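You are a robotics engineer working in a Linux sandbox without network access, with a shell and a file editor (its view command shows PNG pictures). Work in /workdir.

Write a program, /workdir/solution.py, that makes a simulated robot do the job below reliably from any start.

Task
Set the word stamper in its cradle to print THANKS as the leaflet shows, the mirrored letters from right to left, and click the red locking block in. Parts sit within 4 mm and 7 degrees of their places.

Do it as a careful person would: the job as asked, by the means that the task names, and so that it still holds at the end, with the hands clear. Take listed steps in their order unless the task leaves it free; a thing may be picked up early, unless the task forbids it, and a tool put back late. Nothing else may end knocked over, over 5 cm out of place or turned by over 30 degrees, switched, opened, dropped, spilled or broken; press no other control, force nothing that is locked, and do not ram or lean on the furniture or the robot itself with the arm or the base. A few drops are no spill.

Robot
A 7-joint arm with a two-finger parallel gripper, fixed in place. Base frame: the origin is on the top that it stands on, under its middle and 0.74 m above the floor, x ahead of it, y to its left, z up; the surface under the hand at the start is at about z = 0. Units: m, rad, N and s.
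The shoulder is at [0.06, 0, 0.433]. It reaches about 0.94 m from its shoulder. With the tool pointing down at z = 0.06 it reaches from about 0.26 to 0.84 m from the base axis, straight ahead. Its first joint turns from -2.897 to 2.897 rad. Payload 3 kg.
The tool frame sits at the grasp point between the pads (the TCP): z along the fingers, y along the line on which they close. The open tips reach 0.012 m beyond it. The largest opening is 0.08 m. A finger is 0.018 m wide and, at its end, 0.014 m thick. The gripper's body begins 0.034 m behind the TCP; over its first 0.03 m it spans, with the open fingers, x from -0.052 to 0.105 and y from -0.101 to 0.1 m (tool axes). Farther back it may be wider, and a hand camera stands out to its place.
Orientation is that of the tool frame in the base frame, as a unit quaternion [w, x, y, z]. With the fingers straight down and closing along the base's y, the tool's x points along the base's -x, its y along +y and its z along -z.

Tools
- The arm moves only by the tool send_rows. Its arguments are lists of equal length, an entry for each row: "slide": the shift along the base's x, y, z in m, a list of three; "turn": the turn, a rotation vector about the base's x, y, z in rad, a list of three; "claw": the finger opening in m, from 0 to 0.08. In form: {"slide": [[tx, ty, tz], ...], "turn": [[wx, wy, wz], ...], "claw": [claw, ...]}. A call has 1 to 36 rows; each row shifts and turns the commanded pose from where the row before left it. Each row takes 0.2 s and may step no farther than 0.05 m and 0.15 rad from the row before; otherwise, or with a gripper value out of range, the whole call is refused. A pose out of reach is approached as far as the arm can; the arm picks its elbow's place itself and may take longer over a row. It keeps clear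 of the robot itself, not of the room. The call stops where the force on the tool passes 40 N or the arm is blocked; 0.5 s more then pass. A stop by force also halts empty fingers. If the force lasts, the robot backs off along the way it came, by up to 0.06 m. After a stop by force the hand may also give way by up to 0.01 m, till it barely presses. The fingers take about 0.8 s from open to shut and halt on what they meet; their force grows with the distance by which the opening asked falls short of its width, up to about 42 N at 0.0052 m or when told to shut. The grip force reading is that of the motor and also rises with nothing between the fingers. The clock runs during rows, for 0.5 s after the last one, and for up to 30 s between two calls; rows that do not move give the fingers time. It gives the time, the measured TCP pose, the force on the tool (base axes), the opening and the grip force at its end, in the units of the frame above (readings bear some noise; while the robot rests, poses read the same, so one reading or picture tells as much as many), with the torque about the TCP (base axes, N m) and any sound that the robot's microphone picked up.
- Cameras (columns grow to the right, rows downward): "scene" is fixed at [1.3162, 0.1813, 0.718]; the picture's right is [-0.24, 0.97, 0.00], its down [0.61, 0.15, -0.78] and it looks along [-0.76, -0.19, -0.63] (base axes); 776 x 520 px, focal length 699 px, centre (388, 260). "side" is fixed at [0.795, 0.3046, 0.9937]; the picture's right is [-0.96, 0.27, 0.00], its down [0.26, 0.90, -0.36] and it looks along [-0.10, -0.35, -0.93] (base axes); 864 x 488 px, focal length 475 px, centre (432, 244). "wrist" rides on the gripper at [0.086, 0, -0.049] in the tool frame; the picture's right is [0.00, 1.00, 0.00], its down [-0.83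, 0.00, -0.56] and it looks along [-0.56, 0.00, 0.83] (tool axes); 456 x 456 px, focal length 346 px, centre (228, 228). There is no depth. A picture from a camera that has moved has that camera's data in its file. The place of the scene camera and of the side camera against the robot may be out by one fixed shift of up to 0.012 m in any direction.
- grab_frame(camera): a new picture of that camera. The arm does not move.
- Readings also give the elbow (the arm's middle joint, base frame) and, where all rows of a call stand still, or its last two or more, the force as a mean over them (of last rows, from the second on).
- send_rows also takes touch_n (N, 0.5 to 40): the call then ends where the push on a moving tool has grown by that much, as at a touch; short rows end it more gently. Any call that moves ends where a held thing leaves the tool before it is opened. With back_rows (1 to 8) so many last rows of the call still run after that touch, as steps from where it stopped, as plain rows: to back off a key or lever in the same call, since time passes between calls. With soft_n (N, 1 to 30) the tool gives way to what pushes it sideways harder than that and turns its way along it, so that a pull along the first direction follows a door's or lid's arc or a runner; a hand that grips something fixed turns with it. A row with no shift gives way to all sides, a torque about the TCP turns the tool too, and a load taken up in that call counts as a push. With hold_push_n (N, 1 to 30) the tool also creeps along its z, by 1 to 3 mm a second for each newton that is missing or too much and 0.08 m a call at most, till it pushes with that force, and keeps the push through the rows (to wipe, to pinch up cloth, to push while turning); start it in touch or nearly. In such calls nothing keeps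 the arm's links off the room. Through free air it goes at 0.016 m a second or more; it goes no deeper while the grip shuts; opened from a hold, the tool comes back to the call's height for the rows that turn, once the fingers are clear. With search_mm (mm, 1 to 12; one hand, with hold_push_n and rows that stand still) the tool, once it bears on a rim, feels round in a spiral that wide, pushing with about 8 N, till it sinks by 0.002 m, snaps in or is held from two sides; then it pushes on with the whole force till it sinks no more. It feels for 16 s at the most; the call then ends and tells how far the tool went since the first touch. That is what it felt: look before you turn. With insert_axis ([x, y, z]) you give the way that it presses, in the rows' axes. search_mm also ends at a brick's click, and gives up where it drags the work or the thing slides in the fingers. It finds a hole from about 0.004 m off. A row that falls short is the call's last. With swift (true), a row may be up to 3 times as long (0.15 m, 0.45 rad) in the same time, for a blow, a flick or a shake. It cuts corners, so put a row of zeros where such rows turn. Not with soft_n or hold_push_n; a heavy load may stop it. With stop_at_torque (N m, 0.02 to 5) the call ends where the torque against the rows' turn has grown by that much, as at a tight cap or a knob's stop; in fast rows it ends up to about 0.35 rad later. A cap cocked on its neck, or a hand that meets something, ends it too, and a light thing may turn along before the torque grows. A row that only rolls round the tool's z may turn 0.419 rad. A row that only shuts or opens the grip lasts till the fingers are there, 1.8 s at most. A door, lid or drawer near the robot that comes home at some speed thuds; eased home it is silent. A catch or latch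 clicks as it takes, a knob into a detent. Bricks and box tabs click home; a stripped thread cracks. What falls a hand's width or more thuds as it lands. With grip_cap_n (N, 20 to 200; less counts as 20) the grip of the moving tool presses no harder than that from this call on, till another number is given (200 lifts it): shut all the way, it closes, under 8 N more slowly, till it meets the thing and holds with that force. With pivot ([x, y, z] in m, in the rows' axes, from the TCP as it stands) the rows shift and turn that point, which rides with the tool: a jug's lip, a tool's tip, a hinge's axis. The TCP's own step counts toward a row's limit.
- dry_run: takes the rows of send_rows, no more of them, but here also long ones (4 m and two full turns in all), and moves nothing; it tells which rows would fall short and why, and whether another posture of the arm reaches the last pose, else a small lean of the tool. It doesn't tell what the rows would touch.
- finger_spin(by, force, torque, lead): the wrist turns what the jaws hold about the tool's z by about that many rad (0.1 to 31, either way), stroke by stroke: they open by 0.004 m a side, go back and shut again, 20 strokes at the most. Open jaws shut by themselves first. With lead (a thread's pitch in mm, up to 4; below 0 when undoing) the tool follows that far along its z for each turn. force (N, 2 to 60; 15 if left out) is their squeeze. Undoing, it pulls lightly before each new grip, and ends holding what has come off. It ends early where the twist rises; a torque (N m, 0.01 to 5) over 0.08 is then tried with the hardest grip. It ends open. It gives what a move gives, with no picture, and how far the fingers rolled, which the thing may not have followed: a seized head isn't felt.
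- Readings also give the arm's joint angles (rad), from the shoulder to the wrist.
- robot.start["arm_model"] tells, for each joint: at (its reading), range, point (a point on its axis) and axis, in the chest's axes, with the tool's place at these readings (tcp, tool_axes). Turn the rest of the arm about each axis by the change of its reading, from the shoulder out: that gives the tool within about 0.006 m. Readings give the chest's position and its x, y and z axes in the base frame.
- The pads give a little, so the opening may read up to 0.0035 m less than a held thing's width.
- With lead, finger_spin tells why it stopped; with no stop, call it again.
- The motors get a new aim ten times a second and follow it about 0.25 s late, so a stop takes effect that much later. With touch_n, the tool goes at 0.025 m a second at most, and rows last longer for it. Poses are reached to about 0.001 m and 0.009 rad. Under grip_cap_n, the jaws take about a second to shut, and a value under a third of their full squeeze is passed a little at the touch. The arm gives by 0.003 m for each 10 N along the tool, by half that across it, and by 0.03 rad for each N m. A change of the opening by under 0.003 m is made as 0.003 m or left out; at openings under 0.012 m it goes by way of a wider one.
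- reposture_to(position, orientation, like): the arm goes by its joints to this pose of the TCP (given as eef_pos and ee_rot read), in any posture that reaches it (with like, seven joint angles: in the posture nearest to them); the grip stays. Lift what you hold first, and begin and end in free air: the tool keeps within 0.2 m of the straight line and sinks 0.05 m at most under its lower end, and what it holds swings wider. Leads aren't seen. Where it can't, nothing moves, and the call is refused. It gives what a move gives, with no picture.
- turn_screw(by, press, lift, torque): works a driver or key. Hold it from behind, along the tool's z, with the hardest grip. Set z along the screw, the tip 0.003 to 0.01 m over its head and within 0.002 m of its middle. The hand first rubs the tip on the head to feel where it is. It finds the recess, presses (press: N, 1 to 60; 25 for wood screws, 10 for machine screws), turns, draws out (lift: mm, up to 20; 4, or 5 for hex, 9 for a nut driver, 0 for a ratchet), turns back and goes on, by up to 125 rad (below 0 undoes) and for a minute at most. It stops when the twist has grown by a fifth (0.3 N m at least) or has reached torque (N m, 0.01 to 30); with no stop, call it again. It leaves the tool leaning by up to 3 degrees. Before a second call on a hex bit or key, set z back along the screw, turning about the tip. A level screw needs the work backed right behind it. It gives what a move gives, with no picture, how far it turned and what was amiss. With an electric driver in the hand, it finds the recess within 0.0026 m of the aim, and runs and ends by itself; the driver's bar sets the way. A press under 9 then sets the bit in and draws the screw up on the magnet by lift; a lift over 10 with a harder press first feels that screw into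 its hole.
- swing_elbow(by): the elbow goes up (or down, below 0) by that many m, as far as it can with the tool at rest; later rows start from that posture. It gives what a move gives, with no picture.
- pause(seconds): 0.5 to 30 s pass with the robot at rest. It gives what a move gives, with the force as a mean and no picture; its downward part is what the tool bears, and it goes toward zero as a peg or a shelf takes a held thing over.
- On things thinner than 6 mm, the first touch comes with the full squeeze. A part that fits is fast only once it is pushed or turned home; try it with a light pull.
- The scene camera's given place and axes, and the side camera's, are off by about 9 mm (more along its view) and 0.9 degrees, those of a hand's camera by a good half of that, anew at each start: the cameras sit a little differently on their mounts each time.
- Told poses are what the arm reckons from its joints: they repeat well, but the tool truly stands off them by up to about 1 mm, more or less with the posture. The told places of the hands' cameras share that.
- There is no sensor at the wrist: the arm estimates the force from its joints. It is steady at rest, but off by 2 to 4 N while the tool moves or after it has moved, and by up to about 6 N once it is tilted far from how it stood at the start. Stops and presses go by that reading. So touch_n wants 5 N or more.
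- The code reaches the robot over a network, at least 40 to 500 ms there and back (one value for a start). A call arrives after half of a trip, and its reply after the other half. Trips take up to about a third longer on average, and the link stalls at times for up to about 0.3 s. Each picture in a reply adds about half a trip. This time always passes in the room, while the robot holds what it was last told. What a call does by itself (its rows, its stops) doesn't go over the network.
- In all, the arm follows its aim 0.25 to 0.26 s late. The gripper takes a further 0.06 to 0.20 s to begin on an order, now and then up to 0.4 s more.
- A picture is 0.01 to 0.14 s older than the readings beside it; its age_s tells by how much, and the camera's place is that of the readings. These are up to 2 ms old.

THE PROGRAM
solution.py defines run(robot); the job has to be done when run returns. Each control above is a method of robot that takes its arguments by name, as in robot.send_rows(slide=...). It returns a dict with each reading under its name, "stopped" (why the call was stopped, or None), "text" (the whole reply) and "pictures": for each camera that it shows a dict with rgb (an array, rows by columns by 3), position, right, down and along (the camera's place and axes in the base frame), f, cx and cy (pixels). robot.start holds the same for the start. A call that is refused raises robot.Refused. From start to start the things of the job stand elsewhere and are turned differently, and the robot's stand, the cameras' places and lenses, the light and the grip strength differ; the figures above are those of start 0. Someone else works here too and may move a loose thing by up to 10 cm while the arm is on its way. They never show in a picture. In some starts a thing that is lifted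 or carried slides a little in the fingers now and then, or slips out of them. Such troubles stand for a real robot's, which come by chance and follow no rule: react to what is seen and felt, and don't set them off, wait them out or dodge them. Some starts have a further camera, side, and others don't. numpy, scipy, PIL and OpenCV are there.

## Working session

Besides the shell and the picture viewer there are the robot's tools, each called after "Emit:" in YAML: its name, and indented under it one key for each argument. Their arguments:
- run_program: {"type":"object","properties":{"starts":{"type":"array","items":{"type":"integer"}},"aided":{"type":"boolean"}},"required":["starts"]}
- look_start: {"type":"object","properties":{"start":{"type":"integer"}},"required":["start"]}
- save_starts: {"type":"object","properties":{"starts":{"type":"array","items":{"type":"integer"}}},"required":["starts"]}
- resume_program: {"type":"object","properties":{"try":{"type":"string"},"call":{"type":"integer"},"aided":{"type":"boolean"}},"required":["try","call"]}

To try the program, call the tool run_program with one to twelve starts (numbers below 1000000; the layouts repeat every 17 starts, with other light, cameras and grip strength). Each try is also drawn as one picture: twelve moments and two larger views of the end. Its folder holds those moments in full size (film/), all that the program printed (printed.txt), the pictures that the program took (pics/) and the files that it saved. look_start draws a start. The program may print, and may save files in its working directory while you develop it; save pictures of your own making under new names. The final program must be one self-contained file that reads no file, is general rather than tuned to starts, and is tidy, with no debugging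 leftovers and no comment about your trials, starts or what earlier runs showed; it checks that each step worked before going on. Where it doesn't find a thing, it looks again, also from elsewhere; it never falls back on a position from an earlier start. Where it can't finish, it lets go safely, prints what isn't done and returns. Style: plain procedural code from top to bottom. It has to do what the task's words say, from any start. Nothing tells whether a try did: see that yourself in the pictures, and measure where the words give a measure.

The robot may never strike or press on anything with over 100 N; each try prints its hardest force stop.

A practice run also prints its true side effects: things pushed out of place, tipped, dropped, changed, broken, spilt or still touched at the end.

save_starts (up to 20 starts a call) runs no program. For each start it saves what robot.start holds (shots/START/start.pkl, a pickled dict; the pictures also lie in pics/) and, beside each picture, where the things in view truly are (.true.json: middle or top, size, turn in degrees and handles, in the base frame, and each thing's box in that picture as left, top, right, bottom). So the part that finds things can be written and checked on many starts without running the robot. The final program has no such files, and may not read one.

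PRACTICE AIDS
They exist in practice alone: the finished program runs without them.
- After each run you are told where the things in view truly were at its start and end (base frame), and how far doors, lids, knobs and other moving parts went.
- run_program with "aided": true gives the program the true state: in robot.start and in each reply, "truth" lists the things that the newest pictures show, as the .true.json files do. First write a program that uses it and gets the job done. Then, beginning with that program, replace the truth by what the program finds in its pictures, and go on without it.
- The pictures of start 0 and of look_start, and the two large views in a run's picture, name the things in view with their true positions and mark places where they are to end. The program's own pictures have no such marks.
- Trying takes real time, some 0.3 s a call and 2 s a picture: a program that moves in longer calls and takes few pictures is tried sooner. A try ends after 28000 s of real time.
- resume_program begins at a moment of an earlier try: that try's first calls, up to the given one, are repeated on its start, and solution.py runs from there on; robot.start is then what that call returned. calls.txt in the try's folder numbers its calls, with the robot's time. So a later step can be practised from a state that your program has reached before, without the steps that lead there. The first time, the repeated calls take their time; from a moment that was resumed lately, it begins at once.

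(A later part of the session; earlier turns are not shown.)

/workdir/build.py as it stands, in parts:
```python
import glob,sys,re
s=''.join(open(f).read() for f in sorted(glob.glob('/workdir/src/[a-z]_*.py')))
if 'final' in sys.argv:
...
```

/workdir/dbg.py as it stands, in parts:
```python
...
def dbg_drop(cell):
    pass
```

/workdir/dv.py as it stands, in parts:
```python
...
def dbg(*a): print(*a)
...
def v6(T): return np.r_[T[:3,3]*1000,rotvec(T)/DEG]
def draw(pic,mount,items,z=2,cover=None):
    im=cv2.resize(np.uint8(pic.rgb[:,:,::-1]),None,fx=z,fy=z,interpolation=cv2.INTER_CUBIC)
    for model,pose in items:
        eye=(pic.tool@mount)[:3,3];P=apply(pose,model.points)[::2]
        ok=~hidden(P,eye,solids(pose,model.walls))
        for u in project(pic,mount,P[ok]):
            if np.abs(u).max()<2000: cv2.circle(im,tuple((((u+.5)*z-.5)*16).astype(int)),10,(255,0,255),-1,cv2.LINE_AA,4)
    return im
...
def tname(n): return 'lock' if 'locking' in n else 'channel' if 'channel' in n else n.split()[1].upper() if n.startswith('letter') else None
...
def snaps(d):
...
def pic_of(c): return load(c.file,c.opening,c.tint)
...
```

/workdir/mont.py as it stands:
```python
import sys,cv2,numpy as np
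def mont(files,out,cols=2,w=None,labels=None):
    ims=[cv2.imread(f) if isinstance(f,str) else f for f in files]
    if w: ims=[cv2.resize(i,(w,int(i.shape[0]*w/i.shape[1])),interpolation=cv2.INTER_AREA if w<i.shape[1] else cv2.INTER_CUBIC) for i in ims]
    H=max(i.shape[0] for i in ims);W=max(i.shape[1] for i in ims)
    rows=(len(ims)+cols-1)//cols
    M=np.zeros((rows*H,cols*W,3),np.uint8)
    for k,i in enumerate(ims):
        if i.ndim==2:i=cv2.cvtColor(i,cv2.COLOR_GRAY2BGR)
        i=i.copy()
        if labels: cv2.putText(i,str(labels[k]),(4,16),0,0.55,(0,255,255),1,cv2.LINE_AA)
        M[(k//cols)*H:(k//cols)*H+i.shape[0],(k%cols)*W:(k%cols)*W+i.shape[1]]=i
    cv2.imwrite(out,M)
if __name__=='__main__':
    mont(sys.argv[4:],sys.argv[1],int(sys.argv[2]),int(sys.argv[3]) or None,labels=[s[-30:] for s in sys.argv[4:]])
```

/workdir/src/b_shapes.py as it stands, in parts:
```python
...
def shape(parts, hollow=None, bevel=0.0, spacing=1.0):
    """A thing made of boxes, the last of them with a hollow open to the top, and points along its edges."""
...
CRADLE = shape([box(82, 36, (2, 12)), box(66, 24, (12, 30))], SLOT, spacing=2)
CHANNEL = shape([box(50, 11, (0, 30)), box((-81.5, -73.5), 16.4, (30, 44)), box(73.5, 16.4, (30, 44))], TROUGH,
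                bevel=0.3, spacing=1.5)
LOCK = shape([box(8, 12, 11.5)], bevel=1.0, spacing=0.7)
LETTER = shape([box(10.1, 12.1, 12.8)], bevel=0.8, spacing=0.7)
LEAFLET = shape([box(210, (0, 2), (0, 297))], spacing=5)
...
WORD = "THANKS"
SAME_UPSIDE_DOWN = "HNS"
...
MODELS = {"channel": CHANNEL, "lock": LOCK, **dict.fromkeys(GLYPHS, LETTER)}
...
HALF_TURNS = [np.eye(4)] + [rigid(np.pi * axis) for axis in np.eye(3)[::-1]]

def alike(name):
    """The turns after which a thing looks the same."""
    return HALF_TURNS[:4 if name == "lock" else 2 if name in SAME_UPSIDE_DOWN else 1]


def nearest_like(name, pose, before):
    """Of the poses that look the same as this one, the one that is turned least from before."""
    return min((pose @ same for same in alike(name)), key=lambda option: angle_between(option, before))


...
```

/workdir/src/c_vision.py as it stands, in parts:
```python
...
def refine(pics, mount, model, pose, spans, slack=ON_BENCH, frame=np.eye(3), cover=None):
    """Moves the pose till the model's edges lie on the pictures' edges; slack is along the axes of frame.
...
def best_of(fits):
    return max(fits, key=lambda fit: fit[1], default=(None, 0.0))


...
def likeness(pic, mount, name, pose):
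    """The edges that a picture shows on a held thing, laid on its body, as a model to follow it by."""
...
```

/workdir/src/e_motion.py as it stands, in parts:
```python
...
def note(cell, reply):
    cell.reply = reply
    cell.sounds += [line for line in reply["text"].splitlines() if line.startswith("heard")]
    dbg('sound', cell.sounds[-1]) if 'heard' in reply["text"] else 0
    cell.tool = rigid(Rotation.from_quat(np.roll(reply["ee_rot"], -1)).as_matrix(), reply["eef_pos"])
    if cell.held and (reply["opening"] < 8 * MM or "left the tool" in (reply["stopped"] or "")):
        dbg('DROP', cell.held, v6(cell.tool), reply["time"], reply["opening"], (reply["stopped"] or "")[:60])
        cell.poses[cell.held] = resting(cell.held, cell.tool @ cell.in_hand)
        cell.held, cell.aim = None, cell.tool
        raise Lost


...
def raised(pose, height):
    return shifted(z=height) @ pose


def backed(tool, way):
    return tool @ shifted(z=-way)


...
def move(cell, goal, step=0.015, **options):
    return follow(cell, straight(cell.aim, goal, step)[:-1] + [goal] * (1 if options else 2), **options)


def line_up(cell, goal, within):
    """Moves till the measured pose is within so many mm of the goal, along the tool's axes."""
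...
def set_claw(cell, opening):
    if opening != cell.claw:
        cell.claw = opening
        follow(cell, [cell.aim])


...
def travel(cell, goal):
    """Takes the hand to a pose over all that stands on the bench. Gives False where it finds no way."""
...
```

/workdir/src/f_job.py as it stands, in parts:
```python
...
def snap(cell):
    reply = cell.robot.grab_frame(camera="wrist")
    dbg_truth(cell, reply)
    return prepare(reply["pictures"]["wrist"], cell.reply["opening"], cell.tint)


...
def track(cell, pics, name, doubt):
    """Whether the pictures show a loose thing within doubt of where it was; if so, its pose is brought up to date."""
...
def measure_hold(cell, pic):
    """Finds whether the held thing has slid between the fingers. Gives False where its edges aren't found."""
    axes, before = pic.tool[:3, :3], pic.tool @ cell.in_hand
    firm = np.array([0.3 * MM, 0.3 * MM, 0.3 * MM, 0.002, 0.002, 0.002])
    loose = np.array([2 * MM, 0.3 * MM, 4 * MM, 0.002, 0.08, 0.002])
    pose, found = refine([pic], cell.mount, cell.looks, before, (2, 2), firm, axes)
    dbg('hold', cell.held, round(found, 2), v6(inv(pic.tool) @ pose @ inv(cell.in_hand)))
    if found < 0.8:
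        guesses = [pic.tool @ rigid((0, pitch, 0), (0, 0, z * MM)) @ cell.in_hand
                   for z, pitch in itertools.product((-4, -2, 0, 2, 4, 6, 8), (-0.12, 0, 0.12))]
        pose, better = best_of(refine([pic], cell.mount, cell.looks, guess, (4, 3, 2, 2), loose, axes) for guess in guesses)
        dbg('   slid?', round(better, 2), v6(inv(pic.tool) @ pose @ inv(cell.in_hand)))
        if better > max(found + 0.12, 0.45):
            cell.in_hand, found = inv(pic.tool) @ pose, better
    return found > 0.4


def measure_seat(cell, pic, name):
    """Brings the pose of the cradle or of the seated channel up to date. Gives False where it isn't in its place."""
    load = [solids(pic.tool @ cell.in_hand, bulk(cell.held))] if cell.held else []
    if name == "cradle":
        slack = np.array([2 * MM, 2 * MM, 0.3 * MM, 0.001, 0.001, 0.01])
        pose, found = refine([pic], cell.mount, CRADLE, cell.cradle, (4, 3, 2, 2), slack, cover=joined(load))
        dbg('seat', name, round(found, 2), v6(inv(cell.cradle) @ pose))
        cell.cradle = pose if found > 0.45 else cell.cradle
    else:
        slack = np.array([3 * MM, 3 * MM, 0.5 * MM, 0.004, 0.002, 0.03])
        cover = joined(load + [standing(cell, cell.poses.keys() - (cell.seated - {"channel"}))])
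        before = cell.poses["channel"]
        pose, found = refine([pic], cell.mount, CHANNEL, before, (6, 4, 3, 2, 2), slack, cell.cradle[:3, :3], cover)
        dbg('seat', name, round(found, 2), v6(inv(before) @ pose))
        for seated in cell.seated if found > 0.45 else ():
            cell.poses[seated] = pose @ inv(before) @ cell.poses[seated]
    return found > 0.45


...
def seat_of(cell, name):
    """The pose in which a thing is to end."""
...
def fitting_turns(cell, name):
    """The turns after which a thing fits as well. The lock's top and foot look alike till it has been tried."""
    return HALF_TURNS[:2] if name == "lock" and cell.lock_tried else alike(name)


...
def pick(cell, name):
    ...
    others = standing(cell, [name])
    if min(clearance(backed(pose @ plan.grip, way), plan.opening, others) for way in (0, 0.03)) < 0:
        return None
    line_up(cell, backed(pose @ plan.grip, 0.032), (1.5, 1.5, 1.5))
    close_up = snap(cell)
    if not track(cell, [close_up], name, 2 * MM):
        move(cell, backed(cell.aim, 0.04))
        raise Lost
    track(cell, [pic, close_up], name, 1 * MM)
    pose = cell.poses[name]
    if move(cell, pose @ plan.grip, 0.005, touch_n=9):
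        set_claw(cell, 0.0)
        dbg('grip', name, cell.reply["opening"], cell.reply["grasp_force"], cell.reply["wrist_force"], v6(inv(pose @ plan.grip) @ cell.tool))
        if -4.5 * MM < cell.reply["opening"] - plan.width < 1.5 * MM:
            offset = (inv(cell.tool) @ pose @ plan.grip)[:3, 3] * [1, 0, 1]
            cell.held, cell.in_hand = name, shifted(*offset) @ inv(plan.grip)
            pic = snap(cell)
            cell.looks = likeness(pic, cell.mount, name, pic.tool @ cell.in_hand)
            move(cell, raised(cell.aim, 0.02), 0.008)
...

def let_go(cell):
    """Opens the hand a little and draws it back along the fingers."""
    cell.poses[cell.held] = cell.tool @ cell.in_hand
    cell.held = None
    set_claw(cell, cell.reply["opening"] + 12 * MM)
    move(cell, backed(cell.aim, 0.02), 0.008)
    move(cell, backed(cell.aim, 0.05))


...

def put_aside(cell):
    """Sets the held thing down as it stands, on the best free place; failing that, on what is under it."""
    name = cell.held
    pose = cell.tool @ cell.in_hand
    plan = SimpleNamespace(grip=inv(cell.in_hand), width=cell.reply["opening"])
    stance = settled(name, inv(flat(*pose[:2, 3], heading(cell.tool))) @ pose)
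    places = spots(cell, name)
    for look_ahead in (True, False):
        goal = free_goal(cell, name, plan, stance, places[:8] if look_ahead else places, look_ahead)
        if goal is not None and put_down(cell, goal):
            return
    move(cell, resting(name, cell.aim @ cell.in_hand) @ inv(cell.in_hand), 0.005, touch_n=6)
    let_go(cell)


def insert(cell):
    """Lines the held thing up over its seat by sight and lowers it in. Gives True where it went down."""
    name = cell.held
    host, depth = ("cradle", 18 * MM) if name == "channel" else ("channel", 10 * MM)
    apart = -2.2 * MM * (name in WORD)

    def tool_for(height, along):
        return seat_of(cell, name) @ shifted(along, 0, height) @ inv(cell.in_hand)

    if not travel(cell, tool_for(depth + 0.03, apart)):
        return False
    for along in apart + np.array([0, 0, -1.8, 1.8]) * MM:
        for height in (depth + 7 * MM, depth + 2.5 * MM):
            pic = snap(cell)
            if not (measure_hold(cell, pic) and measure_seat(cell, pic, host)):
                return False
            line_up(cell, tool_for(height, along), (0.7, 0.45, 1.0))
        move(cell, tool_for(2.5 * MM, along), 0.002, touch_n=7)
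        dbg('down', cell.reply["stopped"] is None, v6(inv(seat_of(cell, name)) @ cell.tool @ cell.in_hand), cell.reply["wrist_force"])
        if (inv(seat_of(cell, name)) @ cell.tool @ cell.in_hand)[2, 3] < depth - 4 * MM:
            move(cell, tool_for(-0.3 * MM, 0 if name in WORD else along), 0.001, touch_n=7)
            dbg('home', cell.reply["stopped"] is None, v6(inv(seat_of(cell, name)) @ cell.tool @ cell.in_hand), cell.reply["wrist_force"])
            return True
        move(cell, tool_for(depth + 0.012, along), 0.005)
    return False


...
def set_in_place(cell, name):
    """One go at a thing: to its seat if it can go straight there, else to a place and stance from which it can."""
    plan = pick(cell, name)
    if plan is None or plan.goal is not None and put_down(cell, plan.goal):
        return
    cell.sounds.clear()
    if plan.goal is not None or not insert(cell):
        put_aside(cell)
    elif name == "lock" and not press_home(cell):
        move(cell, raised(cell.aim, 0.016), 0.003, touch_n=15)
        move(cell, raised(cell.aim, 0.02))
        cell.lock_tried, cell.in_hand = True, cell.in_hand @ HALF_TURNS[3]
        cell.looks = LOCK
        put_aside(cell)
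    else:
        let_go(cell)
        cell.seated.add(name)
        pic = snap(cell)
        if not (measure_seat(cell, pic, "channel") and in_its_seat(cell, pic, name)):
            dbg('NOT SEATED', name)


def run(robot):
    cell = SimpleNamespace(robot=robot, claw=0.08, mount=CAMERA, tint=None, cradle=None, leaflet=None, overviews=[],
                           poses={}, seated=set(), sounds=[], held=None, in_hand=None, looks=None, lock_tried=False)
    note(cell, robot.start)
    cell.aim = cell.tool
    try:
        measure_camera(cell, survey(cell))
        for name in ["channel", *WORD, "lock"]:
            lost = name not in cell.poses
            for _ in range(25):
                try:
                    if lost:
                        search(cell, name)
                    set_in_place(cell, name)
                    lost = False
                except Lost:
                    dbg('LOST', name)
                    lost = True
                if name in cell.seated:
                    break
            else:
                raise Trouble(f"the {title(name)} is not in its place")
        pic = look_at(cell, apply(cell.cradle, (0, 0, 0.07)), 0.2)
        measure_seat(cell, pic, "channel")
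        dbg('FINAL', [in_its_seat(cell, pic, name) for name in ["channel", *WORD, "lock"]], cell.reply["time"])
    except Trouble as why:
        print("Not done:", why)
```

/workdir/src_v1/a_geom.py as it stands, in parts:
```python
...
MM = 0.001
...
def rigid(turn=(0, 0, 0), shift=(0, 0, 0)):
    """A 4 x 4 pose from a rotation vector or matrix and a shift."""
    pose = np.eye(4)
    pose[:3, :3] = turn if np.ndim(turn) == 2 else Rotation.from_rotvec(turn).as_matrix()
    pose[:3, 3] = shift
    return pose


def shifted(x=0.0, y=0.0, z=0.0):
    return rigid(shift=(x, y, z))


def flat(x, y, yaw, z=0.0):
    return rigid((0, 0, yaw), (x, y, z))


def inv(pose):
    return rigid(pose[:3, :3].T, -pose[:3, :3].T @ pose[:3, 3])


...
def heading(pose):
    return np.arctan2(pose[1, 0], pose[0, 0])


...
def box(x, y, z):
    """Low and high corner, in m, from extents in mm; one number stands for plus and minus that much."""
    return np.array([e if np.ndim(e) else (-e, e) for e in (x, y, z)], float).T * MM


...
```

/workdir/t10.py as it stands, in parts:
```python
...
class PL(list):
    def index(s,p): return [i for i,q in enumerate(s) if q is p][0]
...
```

View /workdir/v/snaps.png

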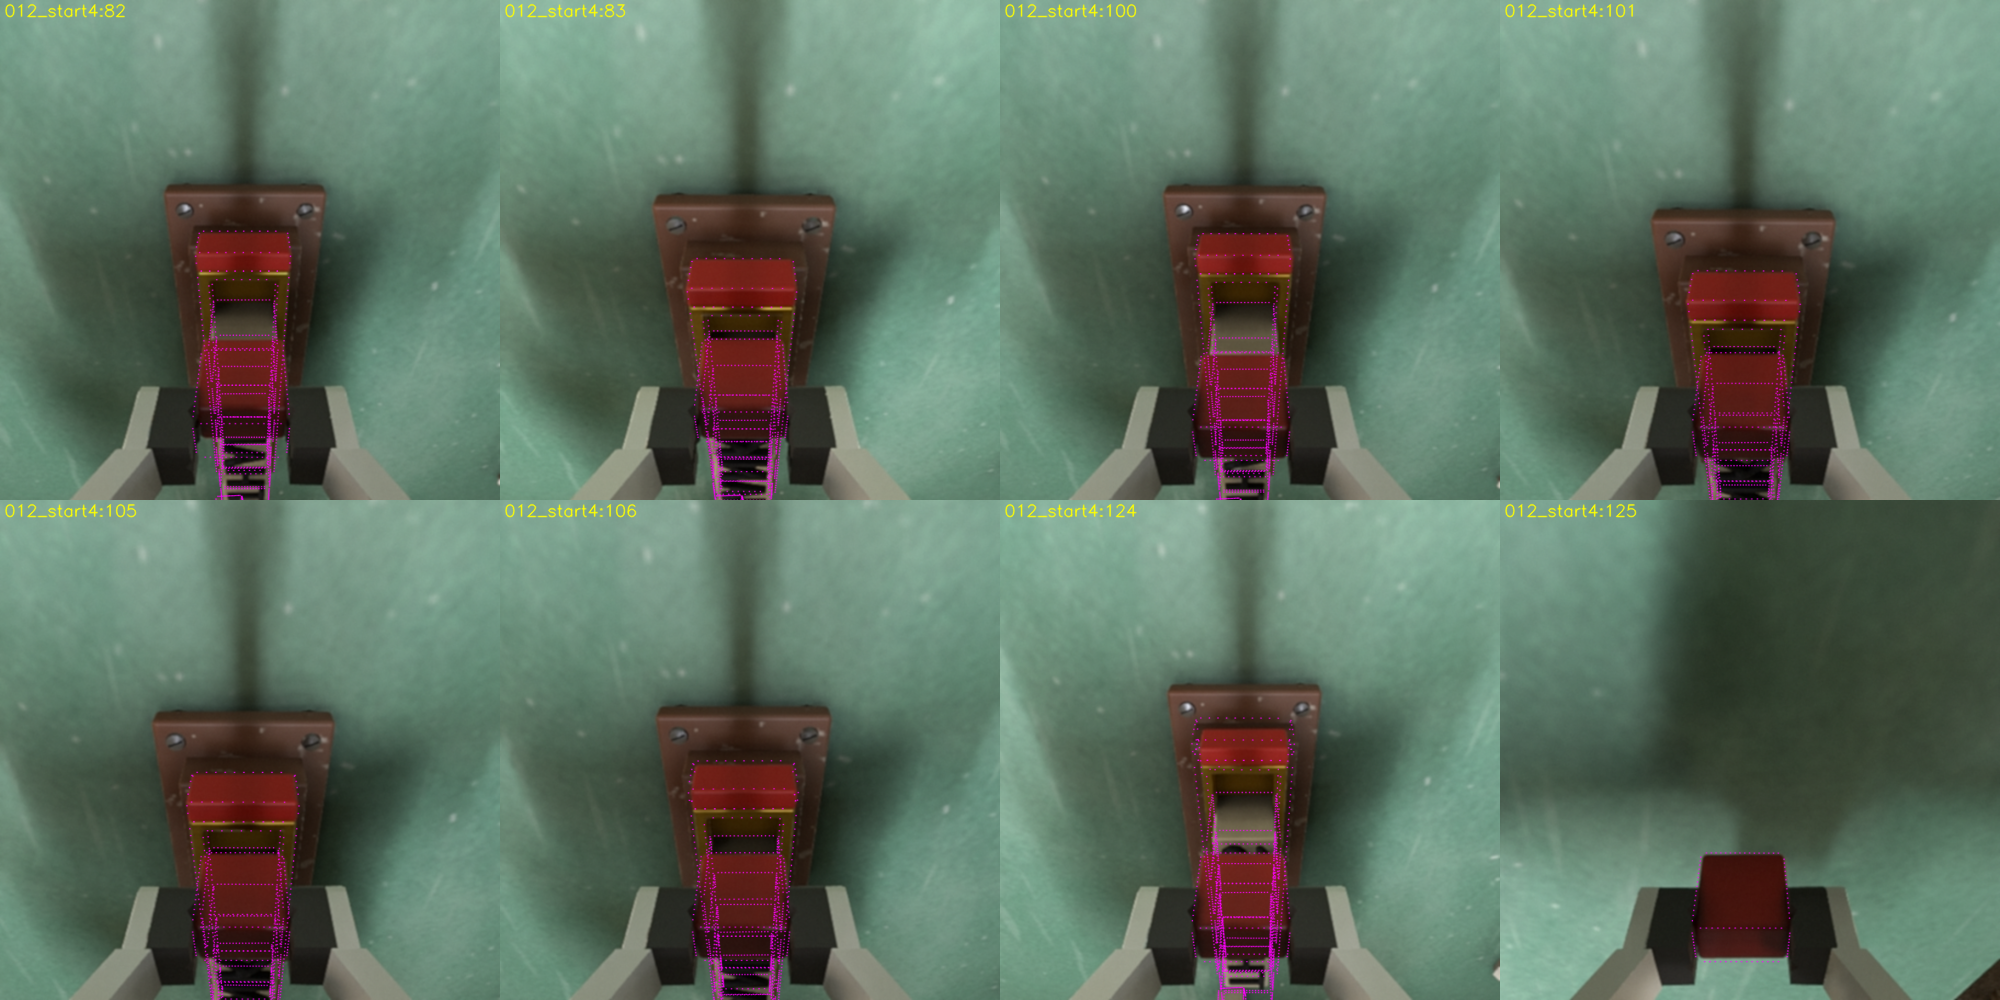

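```bash
cd /workdir; cat > ed.py <<'E'
def sub(f,a,b,n=1):
    f='/workdir/src/'+f
    s=open(f).read(); assert s.count(a)>=1,(f,a); assert n==0 or s.count(a)==n,(f,a,s.count(a)); open(f,'w').write(s.replace(a,b))
def cut(f,a,b,new):
    f='/workdir/src/'+f
    s=open(f).read(); i=s.index(a); j=s.index(b,i) if b else len(s); open(f,'w').write(s[:i]+new+s[j:])
B,C,D,M,J='b_shapes.py','c_vision.py','d_find.py','e_motion.py','f_job.py'
E
python - <<'E'
from ed import *
sub(B,'LOCK = shape([box(8, 12, 11.5)]','LOCK = shape([box(8, 11.8, 11.8)]')
cut(B,'def alike(','def nearest_like(','''def alike(name):
    """The turns after which a thing looks the same; the lock's width and height differ too little to be seen."""
    if name == "lock":
        return HALF_TURNS + [turn @ QUARTER_ROLL for turn in HALF_TURNS]
    return HALF_TURNS[:2 if name in SAME_UPSIDE_DOWN else 1]


''')
sub(B,'''[::-1]]
''','''[::-1]]
QUARTER_ROLL = rigid((np.pi / 2, 0, 0))
''')
sub(J,'''    return HALF_TURNS[:2] if name == "lock" and cell.lock_tried else alike(name)''','''    return alike(name) if name != "lock" else HALF_TURNS[:2] if cell.lock_tried else HALF_TURNS''')
sub(M,'''        cell.held, cell.aim = None, cell.tool
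''','''        cell.held, cell.aim, cell.lock_tried = None, cell.tool, False
''')
cut(J,'''        before = cell.poses["channel"]''','''        dbg('seat', name, round(found, 2), v6(inv(before)''','''        before, seat = cell.poses["channel"], seat_of(cell, "channel")
        local = inv(seat) @ before
        fits = []
        for guess in [flat(*local[:2, 3], heading(local))] + [shifted(x * MM) for x in (0, -1.5, 1.5, -3, 3)]:
            if best_of(fits)[1] < 0.7:
                fits.append(refine([pic], cell.mount, CHANNEL, seat @ guess, (6, 4, 3, 2, 2), slack, seat[:3, :3], cover))
        pose, found = best_of(fits)
''')
sub(J,'return found > 0.4\n','return found > 0.33\n')
cut(J,'''    if move(cell, pose @ plan.grip, 0.005, touch_n=9):''','def let_go(','''    return plan if grip(cell, name, plan) else None


def grip(cell, name, plan):
    """Goes in, shuts the hand, and lifts the thing a little if it feels as wide as it should. Gives True if so."""
    pose = cell.poses[name]
    touched = not move(cell, pose @ plan.grip, 0.005, touch_n=9)
    if not touched:
        set_claw(cell, 0.0)
    width = cell.reply["opening"]
    dbg('grip', name, width, cell.reply["grasp_force"], cell.reply["wrist_force"], v6(inv(pose @ plan.grip) @ cell.tool))
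    missed = touched or not -3.5 * MM < width - plan.width < 1.5 * MM
    if name in WORD and plan.goal is None:
        cell.letter_widths += [width] * (not missed)
    rolled = (name == "lock" and not missed and plan.width > 0.02
              and (abs(plan.grip[1, 1]) > 0.7) != (width > np.median(cell.letter_widths) - 0.5 * MM))
    if missed or rolled:
        dbg('NO GRIP', missed, rolled, width)
        set_claw(cell, plan.opening)
        move(cell, backed(cell.aim, 0.06))
        if missed:
            raise Lost
        cell.poses[name], cell.lock_tried = pose @ QUARTER_ROLL, False
        return False
    offset = (inv(cell.tool) @ pose @ plan.grip)[:3, 3] * [1, 0, 1]
    cell.held, cell.in_hand = name, shifted(*offset) @ inv(plan.grip)
    pic = snap(cell)
    cell.looks = likeness(pic, cell.mount, name, pic.tool @ cell.in_hand)
    move(cell, raised(cell.aim, 0.02), 0.008)
    dbg_drop(cell)
    return True


''')
sub(J,'''    track(cell, [pic, close_up], name, 1 * MM)
    pose = cell.poses[name]
''','''    track(cell, [pic, close_up], name, 1 * MM)
''')
cut(J,'''    apart = -2.2 * MM * (name in WORD)''','''        move(cell, tool_for(2.5 * MM, along)''','''    apart = 0.0 if name == "channel" else -2.2 * MM
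    tries = {"channel": (0, 0, -1.8, 1.8), "lock": (0.6, 1.3, 0, 2.0, -0.8)}.get(name, (-2.2, -2.2, -4))

    def tool_for(height, along):
        return seat_of(cell, name) @ shifted(along, 0, height) @ inv(cell.in_hand)

    if not travel(cell, tool_for(depth + 0.03, apart)):
        return False
    for along in np.array(tries) * MM:
        for height, aside in ((depth + 7 * MM, min(apart, along)), (depth + 2.5 * MM, along)):
            pic = snap(cell)
            if not (measure_hold(cell, pic) and measure_seat(cell, pic, host)):
                return False
            line_up(cell, tool_for(height, aside), (0.6, 0.45, 1.0))
''')
sub(J,'''        cell.lock_tried, cell.in_hand = True, cell.in_hand @ HALF_TURNS[3]
        cell.looks = LOCK
        put_aside(cell)
''','''        put_aside(cell)
        cell.poses[name], cell.lock_tried = cell.poses[name] @ HALF_TURNS[3], True
        dbg('NO CLICK')
''')
sub(J,'looks=None, lock_tried=False)','looks=None, lock_tried=False,\n                           letter_widths=[])')
sub(J,'range(25)','range(30)')
E
python build.py; python t17.py 012_start3 | grep lock | cut -c5- | tail -5
cat > lg.sh <<'E'
#!/bin/bash
# brief log of runs: only what is out of the ordinary
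for d in "$@"; do echo "== $d"; python - $d <<'P'
import sys,re
out=[];seq=''
for l in open(sys.argv[1]+'/log.txt'):
    w=l.split(); k=w[1] if len(w)>1 else ''
    if k=='plan':
        seq+=' '+w[2][:2]+('!' if l.strip().endswith('False') else '~'); continue
    if k in('line','->','elbow','grip','press','mount','check','slid?','search','fallen') or 'changed by as' in l or 'thud' in l: continue
    if k in('seat','track') and float(w[3])>=0.55: continue
    if k=='hold' : 
        continue
    if k in('down','home') and w[2]=='True' or k=='seated' and w[3]=='True' or k=='LOST' and out and 'DROP' in out[-1]: continue
    if k=='sound': seq+=' <'+w[-1]+'>'; continue
    if 'NO CLICK' in l: seq+=' <noclick>'; continue
    if 'NO GRIP False True' in l: seq+=' <rolled>'; continue
    if k=='DROP': seq+=' <DROP>'; l=l.split(']')[0]+']'+' '.join(l.split(']')[1].split()[:6])
    out.append(re.sub(r' +',' ',l.strip())[:130])
print(seq); print('\n'.join(out[:25]))
P
done
E
```

```text
1411 lines
start3 65 lock true-believed (tool mm) [ 0.2 -0.5  0.9] tilt true 170 believed 10.1 z 0.054
start3 68 lock true-believed (tool mm) [1.1 0.3 0.1] tilt true 180 believed 0.0 z 0.025
start3 69 lock true-believed (tool mm) [ 1.  -0.1  0.2] tilt true 180 believed 0.3 z 0.112
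start3 70 lock true-believed (tool mm) [ 1.3 -0.2  0.7] tilt true 180 believed 0.3 z 0.089
start3 71 lock true-believed (tool mm) [ 0.6  0.2 -0.1] tilt true 178 believed 179.8 z 0.055
```

Emit:
run_program:
  starts: [1,4,5,7,9,10]
  aided: true

```text
start 1: the program ran to its end; ended at 572 s after 412 calls; force stops 0; side effects: none; picture: runs/013_start1/film.png
truly, at the start (base frame, m): stamper channel middle [0.584, 0.536, 0.022], turned -155.0 degrees; letter t block middle [0.5, 0.168, 0.014], turned -96.0 degrees; letter h block middle [0.459, 0.194, 0.014], turned -8.0 degrees; letter a block middle [0.685, 0.392, 0.014], turned -174.0 degrees; letter n block middle [0.471, 0.137, 0.014], turned -134.0 degrees; letter k block middle [0.252, 0.224, 0.014], turned 163.0 degrees; letter s block middle [0.348, 0.172, 0.014], turned 42.0 degrees; locking block middle [0.579, 0.31, 0.008], turned -108.0 degrees; stamper leaflet middle [0.665, 0.045, 0.133], turned -126.0 degrees; letter r block middle [0.272, 0.067, 0.014], turned -130.0 degrees; letter y block middle [0.269, 0.156, 0.014], turned 50.0 degrees
truly, at the end (base frame, m): stamper channel middle [0.458, 0.324, 0.034], turned -134.0 degrees; letter t block middle [0.415, 0.279, 0.06], turned -134.0 degrees; letter h block middle [0.428, 0.293, 0.06], turned -134.0 degrees; letter a block middle [0.442, 0.308, 0.06], turned -134.0 degrees; letter n block middle [0.457, 0.322, 0.06], turned 46.0 degrees; letter k block middle [0.471, 0.336, 0.06], turned -134.0 degrees; letter s block middle [0.484, 0.351, 0.06], turned -134.0 degrees; locking block middle [0.498, 0.365, 0.058], turned -134.0 degrees; stamper cradle middle [0.456, 0.322, 0.015], turned -135.0 degrees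; letter e block middle [0.668, 0.449, 0.014], turned -135.0 degrees; letter y block middle [0.269, 0.156, 0.014], turned 50.0 degrees; stamper leaflet middle [0.665, 0.045, 0.133], turned -126.0 degrees; letter r block middle [0.272, 0.067, 0.014], turned -130.0 degrees

start 4: the program ran to its end; ended at 1060 s after 702 calls; force stops 0; side effects: none; picture: runs/013_start4/film.png
truly, at the start (base frame, m): stamper channel middle [0.707, -0.194, 0.022], turned -169.0 degrees; letter t block middle [0.427, 0.023, 0.014], turned 3.0 degrees; letter h block middle [0.498, -0.122, 0.014], turned -71.0 degrees; letter a block middle [0.798, -0.1, 0.014], turned 160.0 degrees; letter n block middle [0.492, -0.21, 0.014], turned 36.0 degrees; letter k block middle [0.528, 0.089, 0.014], turned -114.0 degrees; letter s block middle [0.601, -0.161, 0.014], turned -1.0 degrees; locking block middle [0.772, -0.027, 0.008], turned -11.0 degrees; letter r block middle [0.34, -0.095, 0.014], turned -175.0 degrees; letter y block middle [0.4, -0.03, 0.014], turned 5.0 degrees; stamper leaflet middle [0.656, -0.37, 0.133], turned 178.0 degrees; stamper cradle middle [0.65, -0.045, 0.015], turned 180.0 degrees
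truly, at the end (base frame, m): stamper channel middle [0.649, -0.045, 0.034], turned -180.0 degrees; letter t block middle [0.588, -0.046, 0.06], turned -180.0 degrees; letter h block middle [0.608, -0.045, 0.06], turned 0.0 degrees; letter a block middle [0.632, -0.045, 0.06], turned -180.0 degrees; letter n block middle [0.652, -0.043, 0.064], turned -178.0 degrees; letter k block middle [0.618, -0.248, 0.012], turned -78.0 degrees; letter s block middle [0.679, -0.045, 0.056], turned -19.0 degrees; locking block middle [0.706, -0.045, 0.058], turned 0.0 degrees; stamper cradle middle [0.646, -0.045, 0.015], turned -180.0 degrees; letter e block middle [0.89, -0.105, 0.014], turned 180.0 degrees; letter y block middle [0.4, -0.03, 0.014], turned 5.0 degrees; stamper leaflet middle [0.656, -0.37, 0.133], turned 178.0 degrees; letter r block middle [0.34, -0.095, 0.014], turned -175.0 degrees

start 5: the program ran to its end; ended at 1173 s after 818 calls; force stops 0; side effects: none; picture: runs/013_start5/film.png
truly, at the start (base frame, m): stamper channel middle [0.597, 0.617, 0.022], turned 20.0 degrees; letter t block middle [0.436, 0.251, 0.014], turned -47.0 degrees; letter h block middle [0.508, 0.231, 0.014], turned -82.0 degrees; letter a block middle [0.649, 0.449, 0.014], turned 112.0 degrees; letter n block middle [0.375, 0.086, 0.014], turned -83.0 degrees; letter k block middle [0.539, 0.279, 0.014], turned 117.0 degrees; letter s block middle [0.615, 0.301, 0.014], turned -15.0 degrees; locking block middle [0.709, 0.357, 0.008], turned -43.0 degrees; stamper leaflet middle [0.68, 0.085, 0.133], turned -128.0 degrees; letter r block middle [0.343, 0.138, 0.014], turned -130.0 degrees; letter y block middle [0.339, 0.226, 0.014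], turned 50.0 degrees; stamper cradle middle [0.527, 0.393, 0.015], turned -135.0 degrees
truly, at the end (base frame, m): stamper channel middle [0.53, 0.395, 0.034], turned -135.0 degrees; letter t block middle [0.486, 0.35, 0.06], turned -135.0 degrees; letter h block middle [0.5, 0.364, 0.06], turned 45.0 degrees; letter a block middle [0.514, 0.379, 0.06], turned -135.0 degrees; letter n block middle [0.528, 0.393, 0.06], turned 45.0 degrees; letter k block middle [0.542, 0.284, 0.01], turned -178.0 degrees; letter s block middle [0.615, 0.301, 0.014], turned -15.0 degrees; locking block middle [0.709, 0.357, 0.008], turned -43.0 degrees; stamper cradle middle [0.527, 0.393, 0.015], turned -135.0 degrees; letter y block middle [0.339, 0.226, 0.014], turned 50.0 degrees; stamper leaflet middle [0.68, 0.085, 0.133], turned -128.0 degrees; letter r block middle [0.343, 0.138, 0.014], turned -130.0 degrees; letter e block middle [0.739, 0.52, 0.014], turned -135.0 degrees
Not done: the letter K is not in its place

start 7: the program ran to its end; ended at 1609 s after 1219 calls; force stops 0; side effects: none; picture: runs/013_start7/film.png
truly, at the start (base frame, m): stamper channel middle [0.264, -0.638, 0.022], turned 11.0 degrees; letter t block middle [0.145, -0.574, 0.014], turned -70.0 degrees; letter h block middle [0.364, -0.353, 0.014], turned -4.0 degrees; letter a block middle [0.53, -0.518, 0.014], turned -123.0 degrees; letter n block middle [0.174, -0.244, 0.014], turned -41.0 degrees; letter k block middle [0.381, -0.264, 0.014], turned -111.0 degrees; letter s block middle [0.165, -0.528, 0.014], turned -41.0 degrees; locking block middle [0.436, -0.629, 0.008], turned -159.0 degrees; letter y block middle [0.191, -0.304, 0.014],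 turned -40.0 degrees; stamper cradle middle [0.357, -0.491, 0.015], turned 135.0 degrees; letter r block middle [0.103, -0.308, 0.014], turned 140.0 degrees
truly, at the end (base frame, m): stamper channel middle [0.36, -0.493, 0.034], turned 135.0 degrees; letter t block middle [0.316, -0.448, 0.06], turned 135.0 degrees; letter h block middle [0.33, -0.463, 0.06], turned 135.0 degrees; letter a block middle [0.344, -0.477, 0.06], turned 135.0 degrees; letter n block middle [0.358, -0.491, 0.06], turned 135.0 degrees; letter k block middle [0.372, -0.506, 0.06], turned 135.0 degrees; letter s block middle [0.387, -0.52, 0.06], turned 135.0 degrees; locking block middle [0.519, -0.371, 0.012], turned -39.0 degrees; stamper cradle middle [0.357, -0.491, 0.015], turned 135.0 degrees; letter e block middle [0.485, -0.703, 0.014], turned 135.0 degrees; letter y block middle [0.191, -0.304, 0.014], turned -40.0 degrees; letter r block middle [0.103, -0.308, 0.014], turned 140.0 degrees
Not done: the locking block is not in its place

start 9: the program ran to its end; ended at 420 s after 290 calls; force stops 0; side effects: none; picture: runs/013_start9/film.png
truly, at the start (base frame, m): stamper channel middle [0.798, 0.182, 0.022], turned -176.0 degrees; letter t block middle [0.461, -0.071, 0.014], turned 124.0 degrees; letter h block middle [0.6, 0.158, 0.014], turned 85.0 degrees; letter a block middle [0.821, 0.011, 0.014], turned 46.0 degrees; letter n block middle [0.402, -0.115, 0.014], turned -124.0 degrees; letter k block middle [0.502, 0.155, 0.014], turned 135.0 degrees; letter s block middle [0.555, -0.005, 0.014], turned -49.0 degrees; locking block middle [0.876, 0.015, 0.008], turned -124.0 degrees; letter r block middle [0.39, 0.005, 0.014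], turned -175.0 degrees; stamper leaflet middle [0.727, -0.226, 0.133], turned 178.0 degrees; letter y block middle [0.45, 0.07, 0.014], turned 5.0 degrees
truly, at the end (base frame, m): stamper channel middle [0.697, 0.055, 0.034], turned 0.0 degrees; letter t block middle [0.76, 0.055, 0.06], turned 0.0 degrees; letter h block middle [0.74, 0.055, 0.06], turned 0.0 degrees; letter a block middle [0.72, 0.055, 0.06], turned 0.0 degrees; letter n block middle [0.7, 0.055, 0.06], turned 180.0 degrees; letter k block middle [0.68, 0.055, 0.06], turned 0.0 degrees; letter s block middle [0.66, 0.056, 0.06], turned 180.0 degrees; locking block middle [0.64, 0.055, 0.058], turned 0.0 degrees; stamper cradle middle [0.7, 0.055, 0.015], turned 180.0 degrees; letter e block middle [0.94, -0.005, 0.014], turned 180.0 degrees; stamper leaflet middle [0.721, -0.248, 0.133], turned -179.0 degrees; letter y block middle [0.45, 0.07, 0.014], turned 5.0 degrees; letter r block middle [0.39, 0.005, 0.014], turned -175.0 degrees

start 10: the program ran to its end; ended at 46 s after 32 calls; force stops 0; side effects: none; picture: runs/013_start10/film.png
truly, at the start (base frame, m): stamper channel middle [0.658, 0.591, 0.022], turned -32.0 degrees; letter t block middle [0.463, 0.121, 0.014], turned -75.0 degrees; letter h block middle [0.395, 0.207, 0.014], turned -99.0 degrees; letter a block middle [0.687, 0.296, 0.014], turned 54.0 degrees; letter n block middle [0.422, 0.038, 0.014], turned 72.0 degrees; letter k block middle [0.304, 0.373, 0.014], turned 115.0 degrees; letter s block middle [0.583, 0.267, 0.014], turned 76.0 degrees; locking block middle [0.724, 0.325, 0.008], turned 120.0 degrees; letter y block middle [0.339, 0.156, 0.014], turned 50.0 degrees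; letter r block middle [0.343, 0.067, 0.014], turned -130.0 degrees; stamper cradle middle [0.527, 0.322, 0.015], turned -135.0 degrees; stamper leaflet middle [0.755, 0.121, 0.133], turned -138.0 degrees
truly, at the end (base frame, m): stamper channel middle [0.658, 0.591, 0.022], turned -32.0 degrees; letter t block middle [0.463, 0.121, 0.014], turned -75.0 degrees; letter h block middle [0.395, 0.207, 0.014], turned -99.0 degrees; letter a block middle [0.687, 0.296, 0.014], turned 54.0 degrees; letter n block middle [0.422, 0.038, 0.014], turned 72.0 degrees; letter k block middle [0.304, 0.373, 0.014], turned 115.0 degrees; letter s block middle [0.583, 0.267, 0.014], turned 76.0 degrees; locking block middle [0.724, 0.325, 0.008], turned 120.0 degrees; stamper cradle middle [0.527, 0.322, 0.015], turned -135.0 degrees; letter y block middle [0.339, 0.156, 0.014], turned 50.0 degrees; letter e block middle [0.739, 0.449, 0.014], turned -135.0 degrees; stamper leaflet middle [0.755, 0.121, 0.133], turned -138.0 degrees; letter r block middle [0.343, 0.067, 0.014], turned -130.0 degrees
Not done: the hand finds no way to the channel
```

```bash
cd /workdir; ./lg.sh runs/013_start{1,4,5,7,9,10} | cut -c1-420
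```

```text
== runs/013_start1
 ch! T~ T! H! A! N! K! S! lo~ lo~ lo! <noclick> lo~ lo~ lo~ lo! <snap>
[88] home False [ 0.1 0.4 1.7 0. -0.1 -0.1] [1.0, -0.3, 1.0]
[90] FINAL [np.True_, np.True_, np.True_, np.True_, np.True_, np.True_, np.True_, np.True_] 571.9
== runs/013_start4
 ch! T! H! A! N~ N! K~ K! S~ S! lo~ <rolled> lo~ lo~ lo! <noclick> lo~ lo~ <rolled> lo! <rolled> lo~ <DROP> lo! <rolled> lo~ lo! <DROP> lo~ lo! <rolled> lo~ lo! <noclick> lo~ lo~ <rolled> lo! <rolled> lo~ lo! <DROP> lo~ lo! <snap>
[35] NOT SEATED A
[92]DROP lock [647.5 115. 90.2 142.1
[102]DROP lock [ 682. 43.8 115.2
[117] short [ 4.6 0.8 -8.3 -0.1 0.3 -0.1] [2.3, 2.1, 12.9] [-0.325, 0.885, 0.271, 1.693, -0.374, 0.611, -2.988]
[117] short [-5.9 -0.6 7.9 0. -0.2 0.1] [3.6, 1.0, 6.5] [-0.323, 0.901, 0.262, 1.717, -0.384, 0.578, -2.974]
[134]DROP lock [ 636.4 113.5 114.8
[146] seated A False [ 0.3 0. 0.3 0. 0.1 -0. ]
[146] seated N False [ 0. 0. 0.3 -0.1 0. -0.1]
[146] seated K False [ 0. 0.1 0.6 -0. 0.1 0. ]
[146] seated S False [-0.8 -0. 0. -0. -0.2 -0.2]
[146] FINAL [np.False_, np.True_, np.True_, False, np.False_, False, False, np.True_] 1059.3
== runs/013_start5
 ch! ch! T! H! <DROP> H~ H! A! N! N~ N! K! <DROP> K~ K~ K~ K~ K~ K~ K~ K~ K~ K~ K~ K~ K~ K~ K~ K~ K~ K~ K~ K~ K~ K~ K~ K~ K~ K~ K~ K~ K~
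[15] seat cradle 0.0 [0. 0. 0. 0. 0. 0.]
[27] home False [-0.8 -0. 1.4 0.1 -0.2 0. ] [0.8, 0.5, 2.9]
[31]DROP H [ 508. 231.8 114.9
[43] NOT SEATED H
[48] home False [-0.4 0.1 1.5 0.2 -0.3 -0.2] [0.3, -0.9, 2.6]
[51] track N 0.0 [0. 0. 0. 0. 0. 0.]
[51] LOST N
[65]DROP K [539.4 278.2 114.3 154.3
[69] NO GRIP True False 0.0277
[69] LOST K
[73] NO GRIP True False 0.0304
[73] LOST K
[77] NO GRIP True False 0.0277
[77] LOST K
[81] NO GRIP True False 0.0302
[81] LOST K
[85] NO GRIP True False 0.0277
[85] LOST K
[89] NO GRIP True False 0.0277
[89] LOST K
[93] NO GRIP True False 0.0277
[93] LOST K
[97] NO GRIP True False 0.0304
[97] LOST K
[101] NO GRIP True False 0.0277
== runs/013_start7
 ch! T~ T! H~ H! A! N~ N! K! S! lo~ <rolled> lo~ lo~ lo! lo! lo! lo! <noclick> lo~ lo~ lo~ lo! lo! lo! lo! lo! lo! lo! lo! lo! lo! lo! lo! lo! lo! lo! lo! lo! lo! lo! lo!
[80] down False [ 1. -0.2 10.4 0.1 0.1 0.2] [-1.2, -0.6, 2.2]
[82] down False [ 0.7 -0.1 10.4 -0.1 -0. 0. ] [-2.5, 1.1, 2.3]
[84] down False [-0. -0.3 10.3 -0.1 -0.1 0.2] [0.3, 0.3, 3.6]
[86] down False [ 1.5 0.4 10. -0.2 -0. -0.1] [1.0, -0.4, 2.4]
[88] down False [-1.1 0.2 10.4 -0.1 -0. 0.1] [0.0, 0.5, 2.8]
[94] down False [ 0.4 0.4 10.7 0.2 -0.1 0.1] [0.6, 0.9, 3.9]
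[96] down False [ 0.6 -0. 10.5 0.2 0. 0.2] [-0.9, -0.8, 2.7]
[98] down False [-0.6 0.4 9.9 -0.2 -0.1 0.2] [-0.2, 1.9, 1.6]
[100] down False [ 1.2 0.2 10.4 0. -0.4 0.1] [0.4, 0.1, 1.5]
[102] down False [-1.5 0.1 10.7 0.1 0.1 -0.1] [-0.7, -0.4, 4.1]
[108] down False [ 0.1 -0. 10.3 -0.1 -0. -0.3] [0.5, 0.7, 1.2]
[110] down False [ 0.5 -0.2 10.4 -0.1 -0. -0.2] [0.7, 1.7, 3.1]
[112] down False [-0.6 0.5 9.9 -0.1 -0. -0.2] [0.3, 0.8, 4.2]
[114] down False [ 1.3 -0.4 8.1 0.3 -0.1 -0.1] [-0.8, -0.1, 3.8]
[121] short [-47.7 7.5 1. -0. 0.2 -0.5] [2.5, 1.5, 2.0] [-0.997, 1.389, 0.204, 0.574, -0.22, 1.192, -3.245]
[121] short [-44.4 7.6 -0.6 -0.1 0.1 -0.4] [0.0, 0.5, 2.7] [-0.97, 1.435, 0.148, 0.482, -0.161, 1.232, -3.264]
[121] short [-45.7 7.8 0.5 -0.1 0.1 -0.4] [0.2, 0.6, 2.6] [-0.97, 1.436, 0.148, 0.482, -0.161, 1.232, -3.264]
[121] short [-44.1 6.2 0.8 -0. 0.2 -0.5] [1.2, 1.3, 1.3] [-0.97, 1.435, 0.148, 0.483, -0.161, 1.23, -3.264]
[121] short [-44. 7.1 0.3 -0. 0.2 -0.4] [1.4, 1.5, 1.2] [-0.97, 1.435, 0.148, 0.483, -0.161, 1.23, -3.264]
[122] short [-282.4 44.8 28.8 -0.1 -0. 0.6] [1.8, 1.1, 0.4] [-0.97, 1.435, 0.148, 0.483, -0.161, 1.23, -3.255]
[122] short [-282.2 45.8 29. -0. 0. 0.4] [1.6, 1.4, 0.4] [-0.97, 1.435, 0.148, 0.483, -0.161, 1.23, -3.255]
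[122] short [-281.9 44.9 28.4 -0. 0. 0.6] [0.6, 2.2, 1.7] [-0.969, 1.436, 0.148, 0.48, -0.159, 1.232, -3.255]
[122] short [-281.8 45.8 28.7 -0. 0. 0.5] [0.7, 2.3, 1.9] [-0.969, 1.436, 0.148, 0.48, -0.159, 1.232, -3.255]
[122] short [-281.9 45.8 28.7 -0. 0. 0.5] [0.7, 2.1, 1.8] [-0.969, 1.436, 0.148, 0.48, -0.159, 1.232, -3.255]
[122] short [-667.2 93.1 55.7 0.2 0.3 -0.1] [0.8, 1.0, 1.2] [-1.41, 0.469, -0.532, 3.026, -0.682, -0.38, -3.608]
== runs/013_start9
 ch! T! H! A~ A! N! K! S! lo~ lo~ lo! <snap>
[69] down False [-0.7 0.4 3.4 -0.1 0.2 -0.1] [-1.3, -0.6, -0.7]
[69] home False [-0.7 0.3 2.2 -0.1 0.4 -0.1] [-2.7, -0.6, 1.1]
[71] seated H False [ 1.7 -0.4 0.6 0.5 0.6 -0.1]
[71] FINAL [np.True_, np.True_, False, np.True_, np.True_, np.True_, np.True_, np.True_] 419.8
== runs/013_start10
```

```bash
cd /workdir; cat > t18.py <<'E'
import sys
from dv import *
ims=[];lab=[]
W=int(sys.argv[1]);raw=len(sys.argv)>2 and sys.argv[2]=='raw'
for a in sys.argv[2+raw:]:
    d,ns=a.split(':');S=snaps('runs/'+d)
    for n in ns.split(','):
        c=S[int(n)];p=pic_of(c);last=S[max(S)]
        items=[(MODELS[k],v) for k,v in c.poses.items() if k!=c.held and (k not in c.seated or k=='channel')]
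        if c.held: items.append((MODELS[c.held],p.tool@c.in_hand))
        if int(n)<12: items=[(LEAFLET,S[12].leaflet),(CRADLE,S[12].cradle)]
        ims.append(cv2.resize(draw(p,last.mount,[] if raw else items,z=2),(W,W),interpolation=cv2.INTER_AREA));lab.append(d+':'+n)
mont(ims,'v/snaps.png',min(1700//W,len(ims)),None,lab)
E
python t18.py 420 013_start9:1,2,3 013_start4:33,34,35,36,43; grep -n "^\[3[1-6]\]" runs/013_start4/log.txt | grep -v "line\|elbow\|->" | cut -c1-140; python - <<'E'
from dv import *
S=snaps('runs/013_start4');prev={}
for n,c in S.items():
    for t in c.truth or []:
        k=t['name'];v=(t['centre'],t['yaw'],t['tilt'])
        if k in prev and tname(k)!=c.held and (np.abs(np.subtract(v[0],prev[k][0])).max()>0.0015 or abs(v[2]-prev[k][2])>3) and n>30 and ('lock' not in k): print(n,k,prev[k],'->',v)
        prev[k]=v
E
```

```text
68:[31] track A 0.7 [ 0.3 -0.1  0.2 -0.  -0.  -0.3]
69:[31] track A 0.85 [-1.4  0.1  1.6 -0.  -0.   0.6]
70:[31] grip A 0.0231 29.3 [0.9, 1.5, 1.0] [-0.1  0.4 -0.3 -0.3  0.1  0.1]
71:[33] hold A 0.18 [ 0.   0.1 -0.1  0.   0.   0. ]
72:[33]    slid? 0.9 [ 0.   0.1  3.1 -0.   1.8  0. ]
73:[33] seat channel 0.64 [ 0.4 -0.2  0.   0.  -0.   0.2]
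75:[34] hold A 0.87 [ 0.1  0.  -0.1 -0.   0.   0. ]
76:[34] seat channel 0.6 [ 2.8  0.2  0.3 -0.   0.   0.5]
80:[34] down True [-3.7 -0.   3.1  0.3 -0.  -0.1] [7.7, 1.2, 2.7]
81:[34] home True [-3.3  0.   2.4  0.2  0.7 -0.2] [13.1, 2.2, 4.0]
82:[35] seat channel 0.68 [ 0.   0.2 -0.2  0.   0.  -0.7]
83:[35]    check A 0.9 A 0.89
84:[35]    seated A True [-4.2  0.3  1.7  0.  -1.   0.3]
85:[35] NOT SEATED A
86:[35] plan N [-0.45  0.48  0.02 -0.    0.   -0.42] 0.0342 [ 0.17  0.62  0.02 -0.   -0.    0.  ]
118 stamper channel ([0.653, -0.045, 0.034], -180.0, 0) -> ([0.649, -0.045, 0.034], -180.0, 0)
118 stamper cradle ([0.65, -0.045, 0.015], 180.0, 0) -> ([0.646, -0.045, 0.015], -180.0, 0)
```

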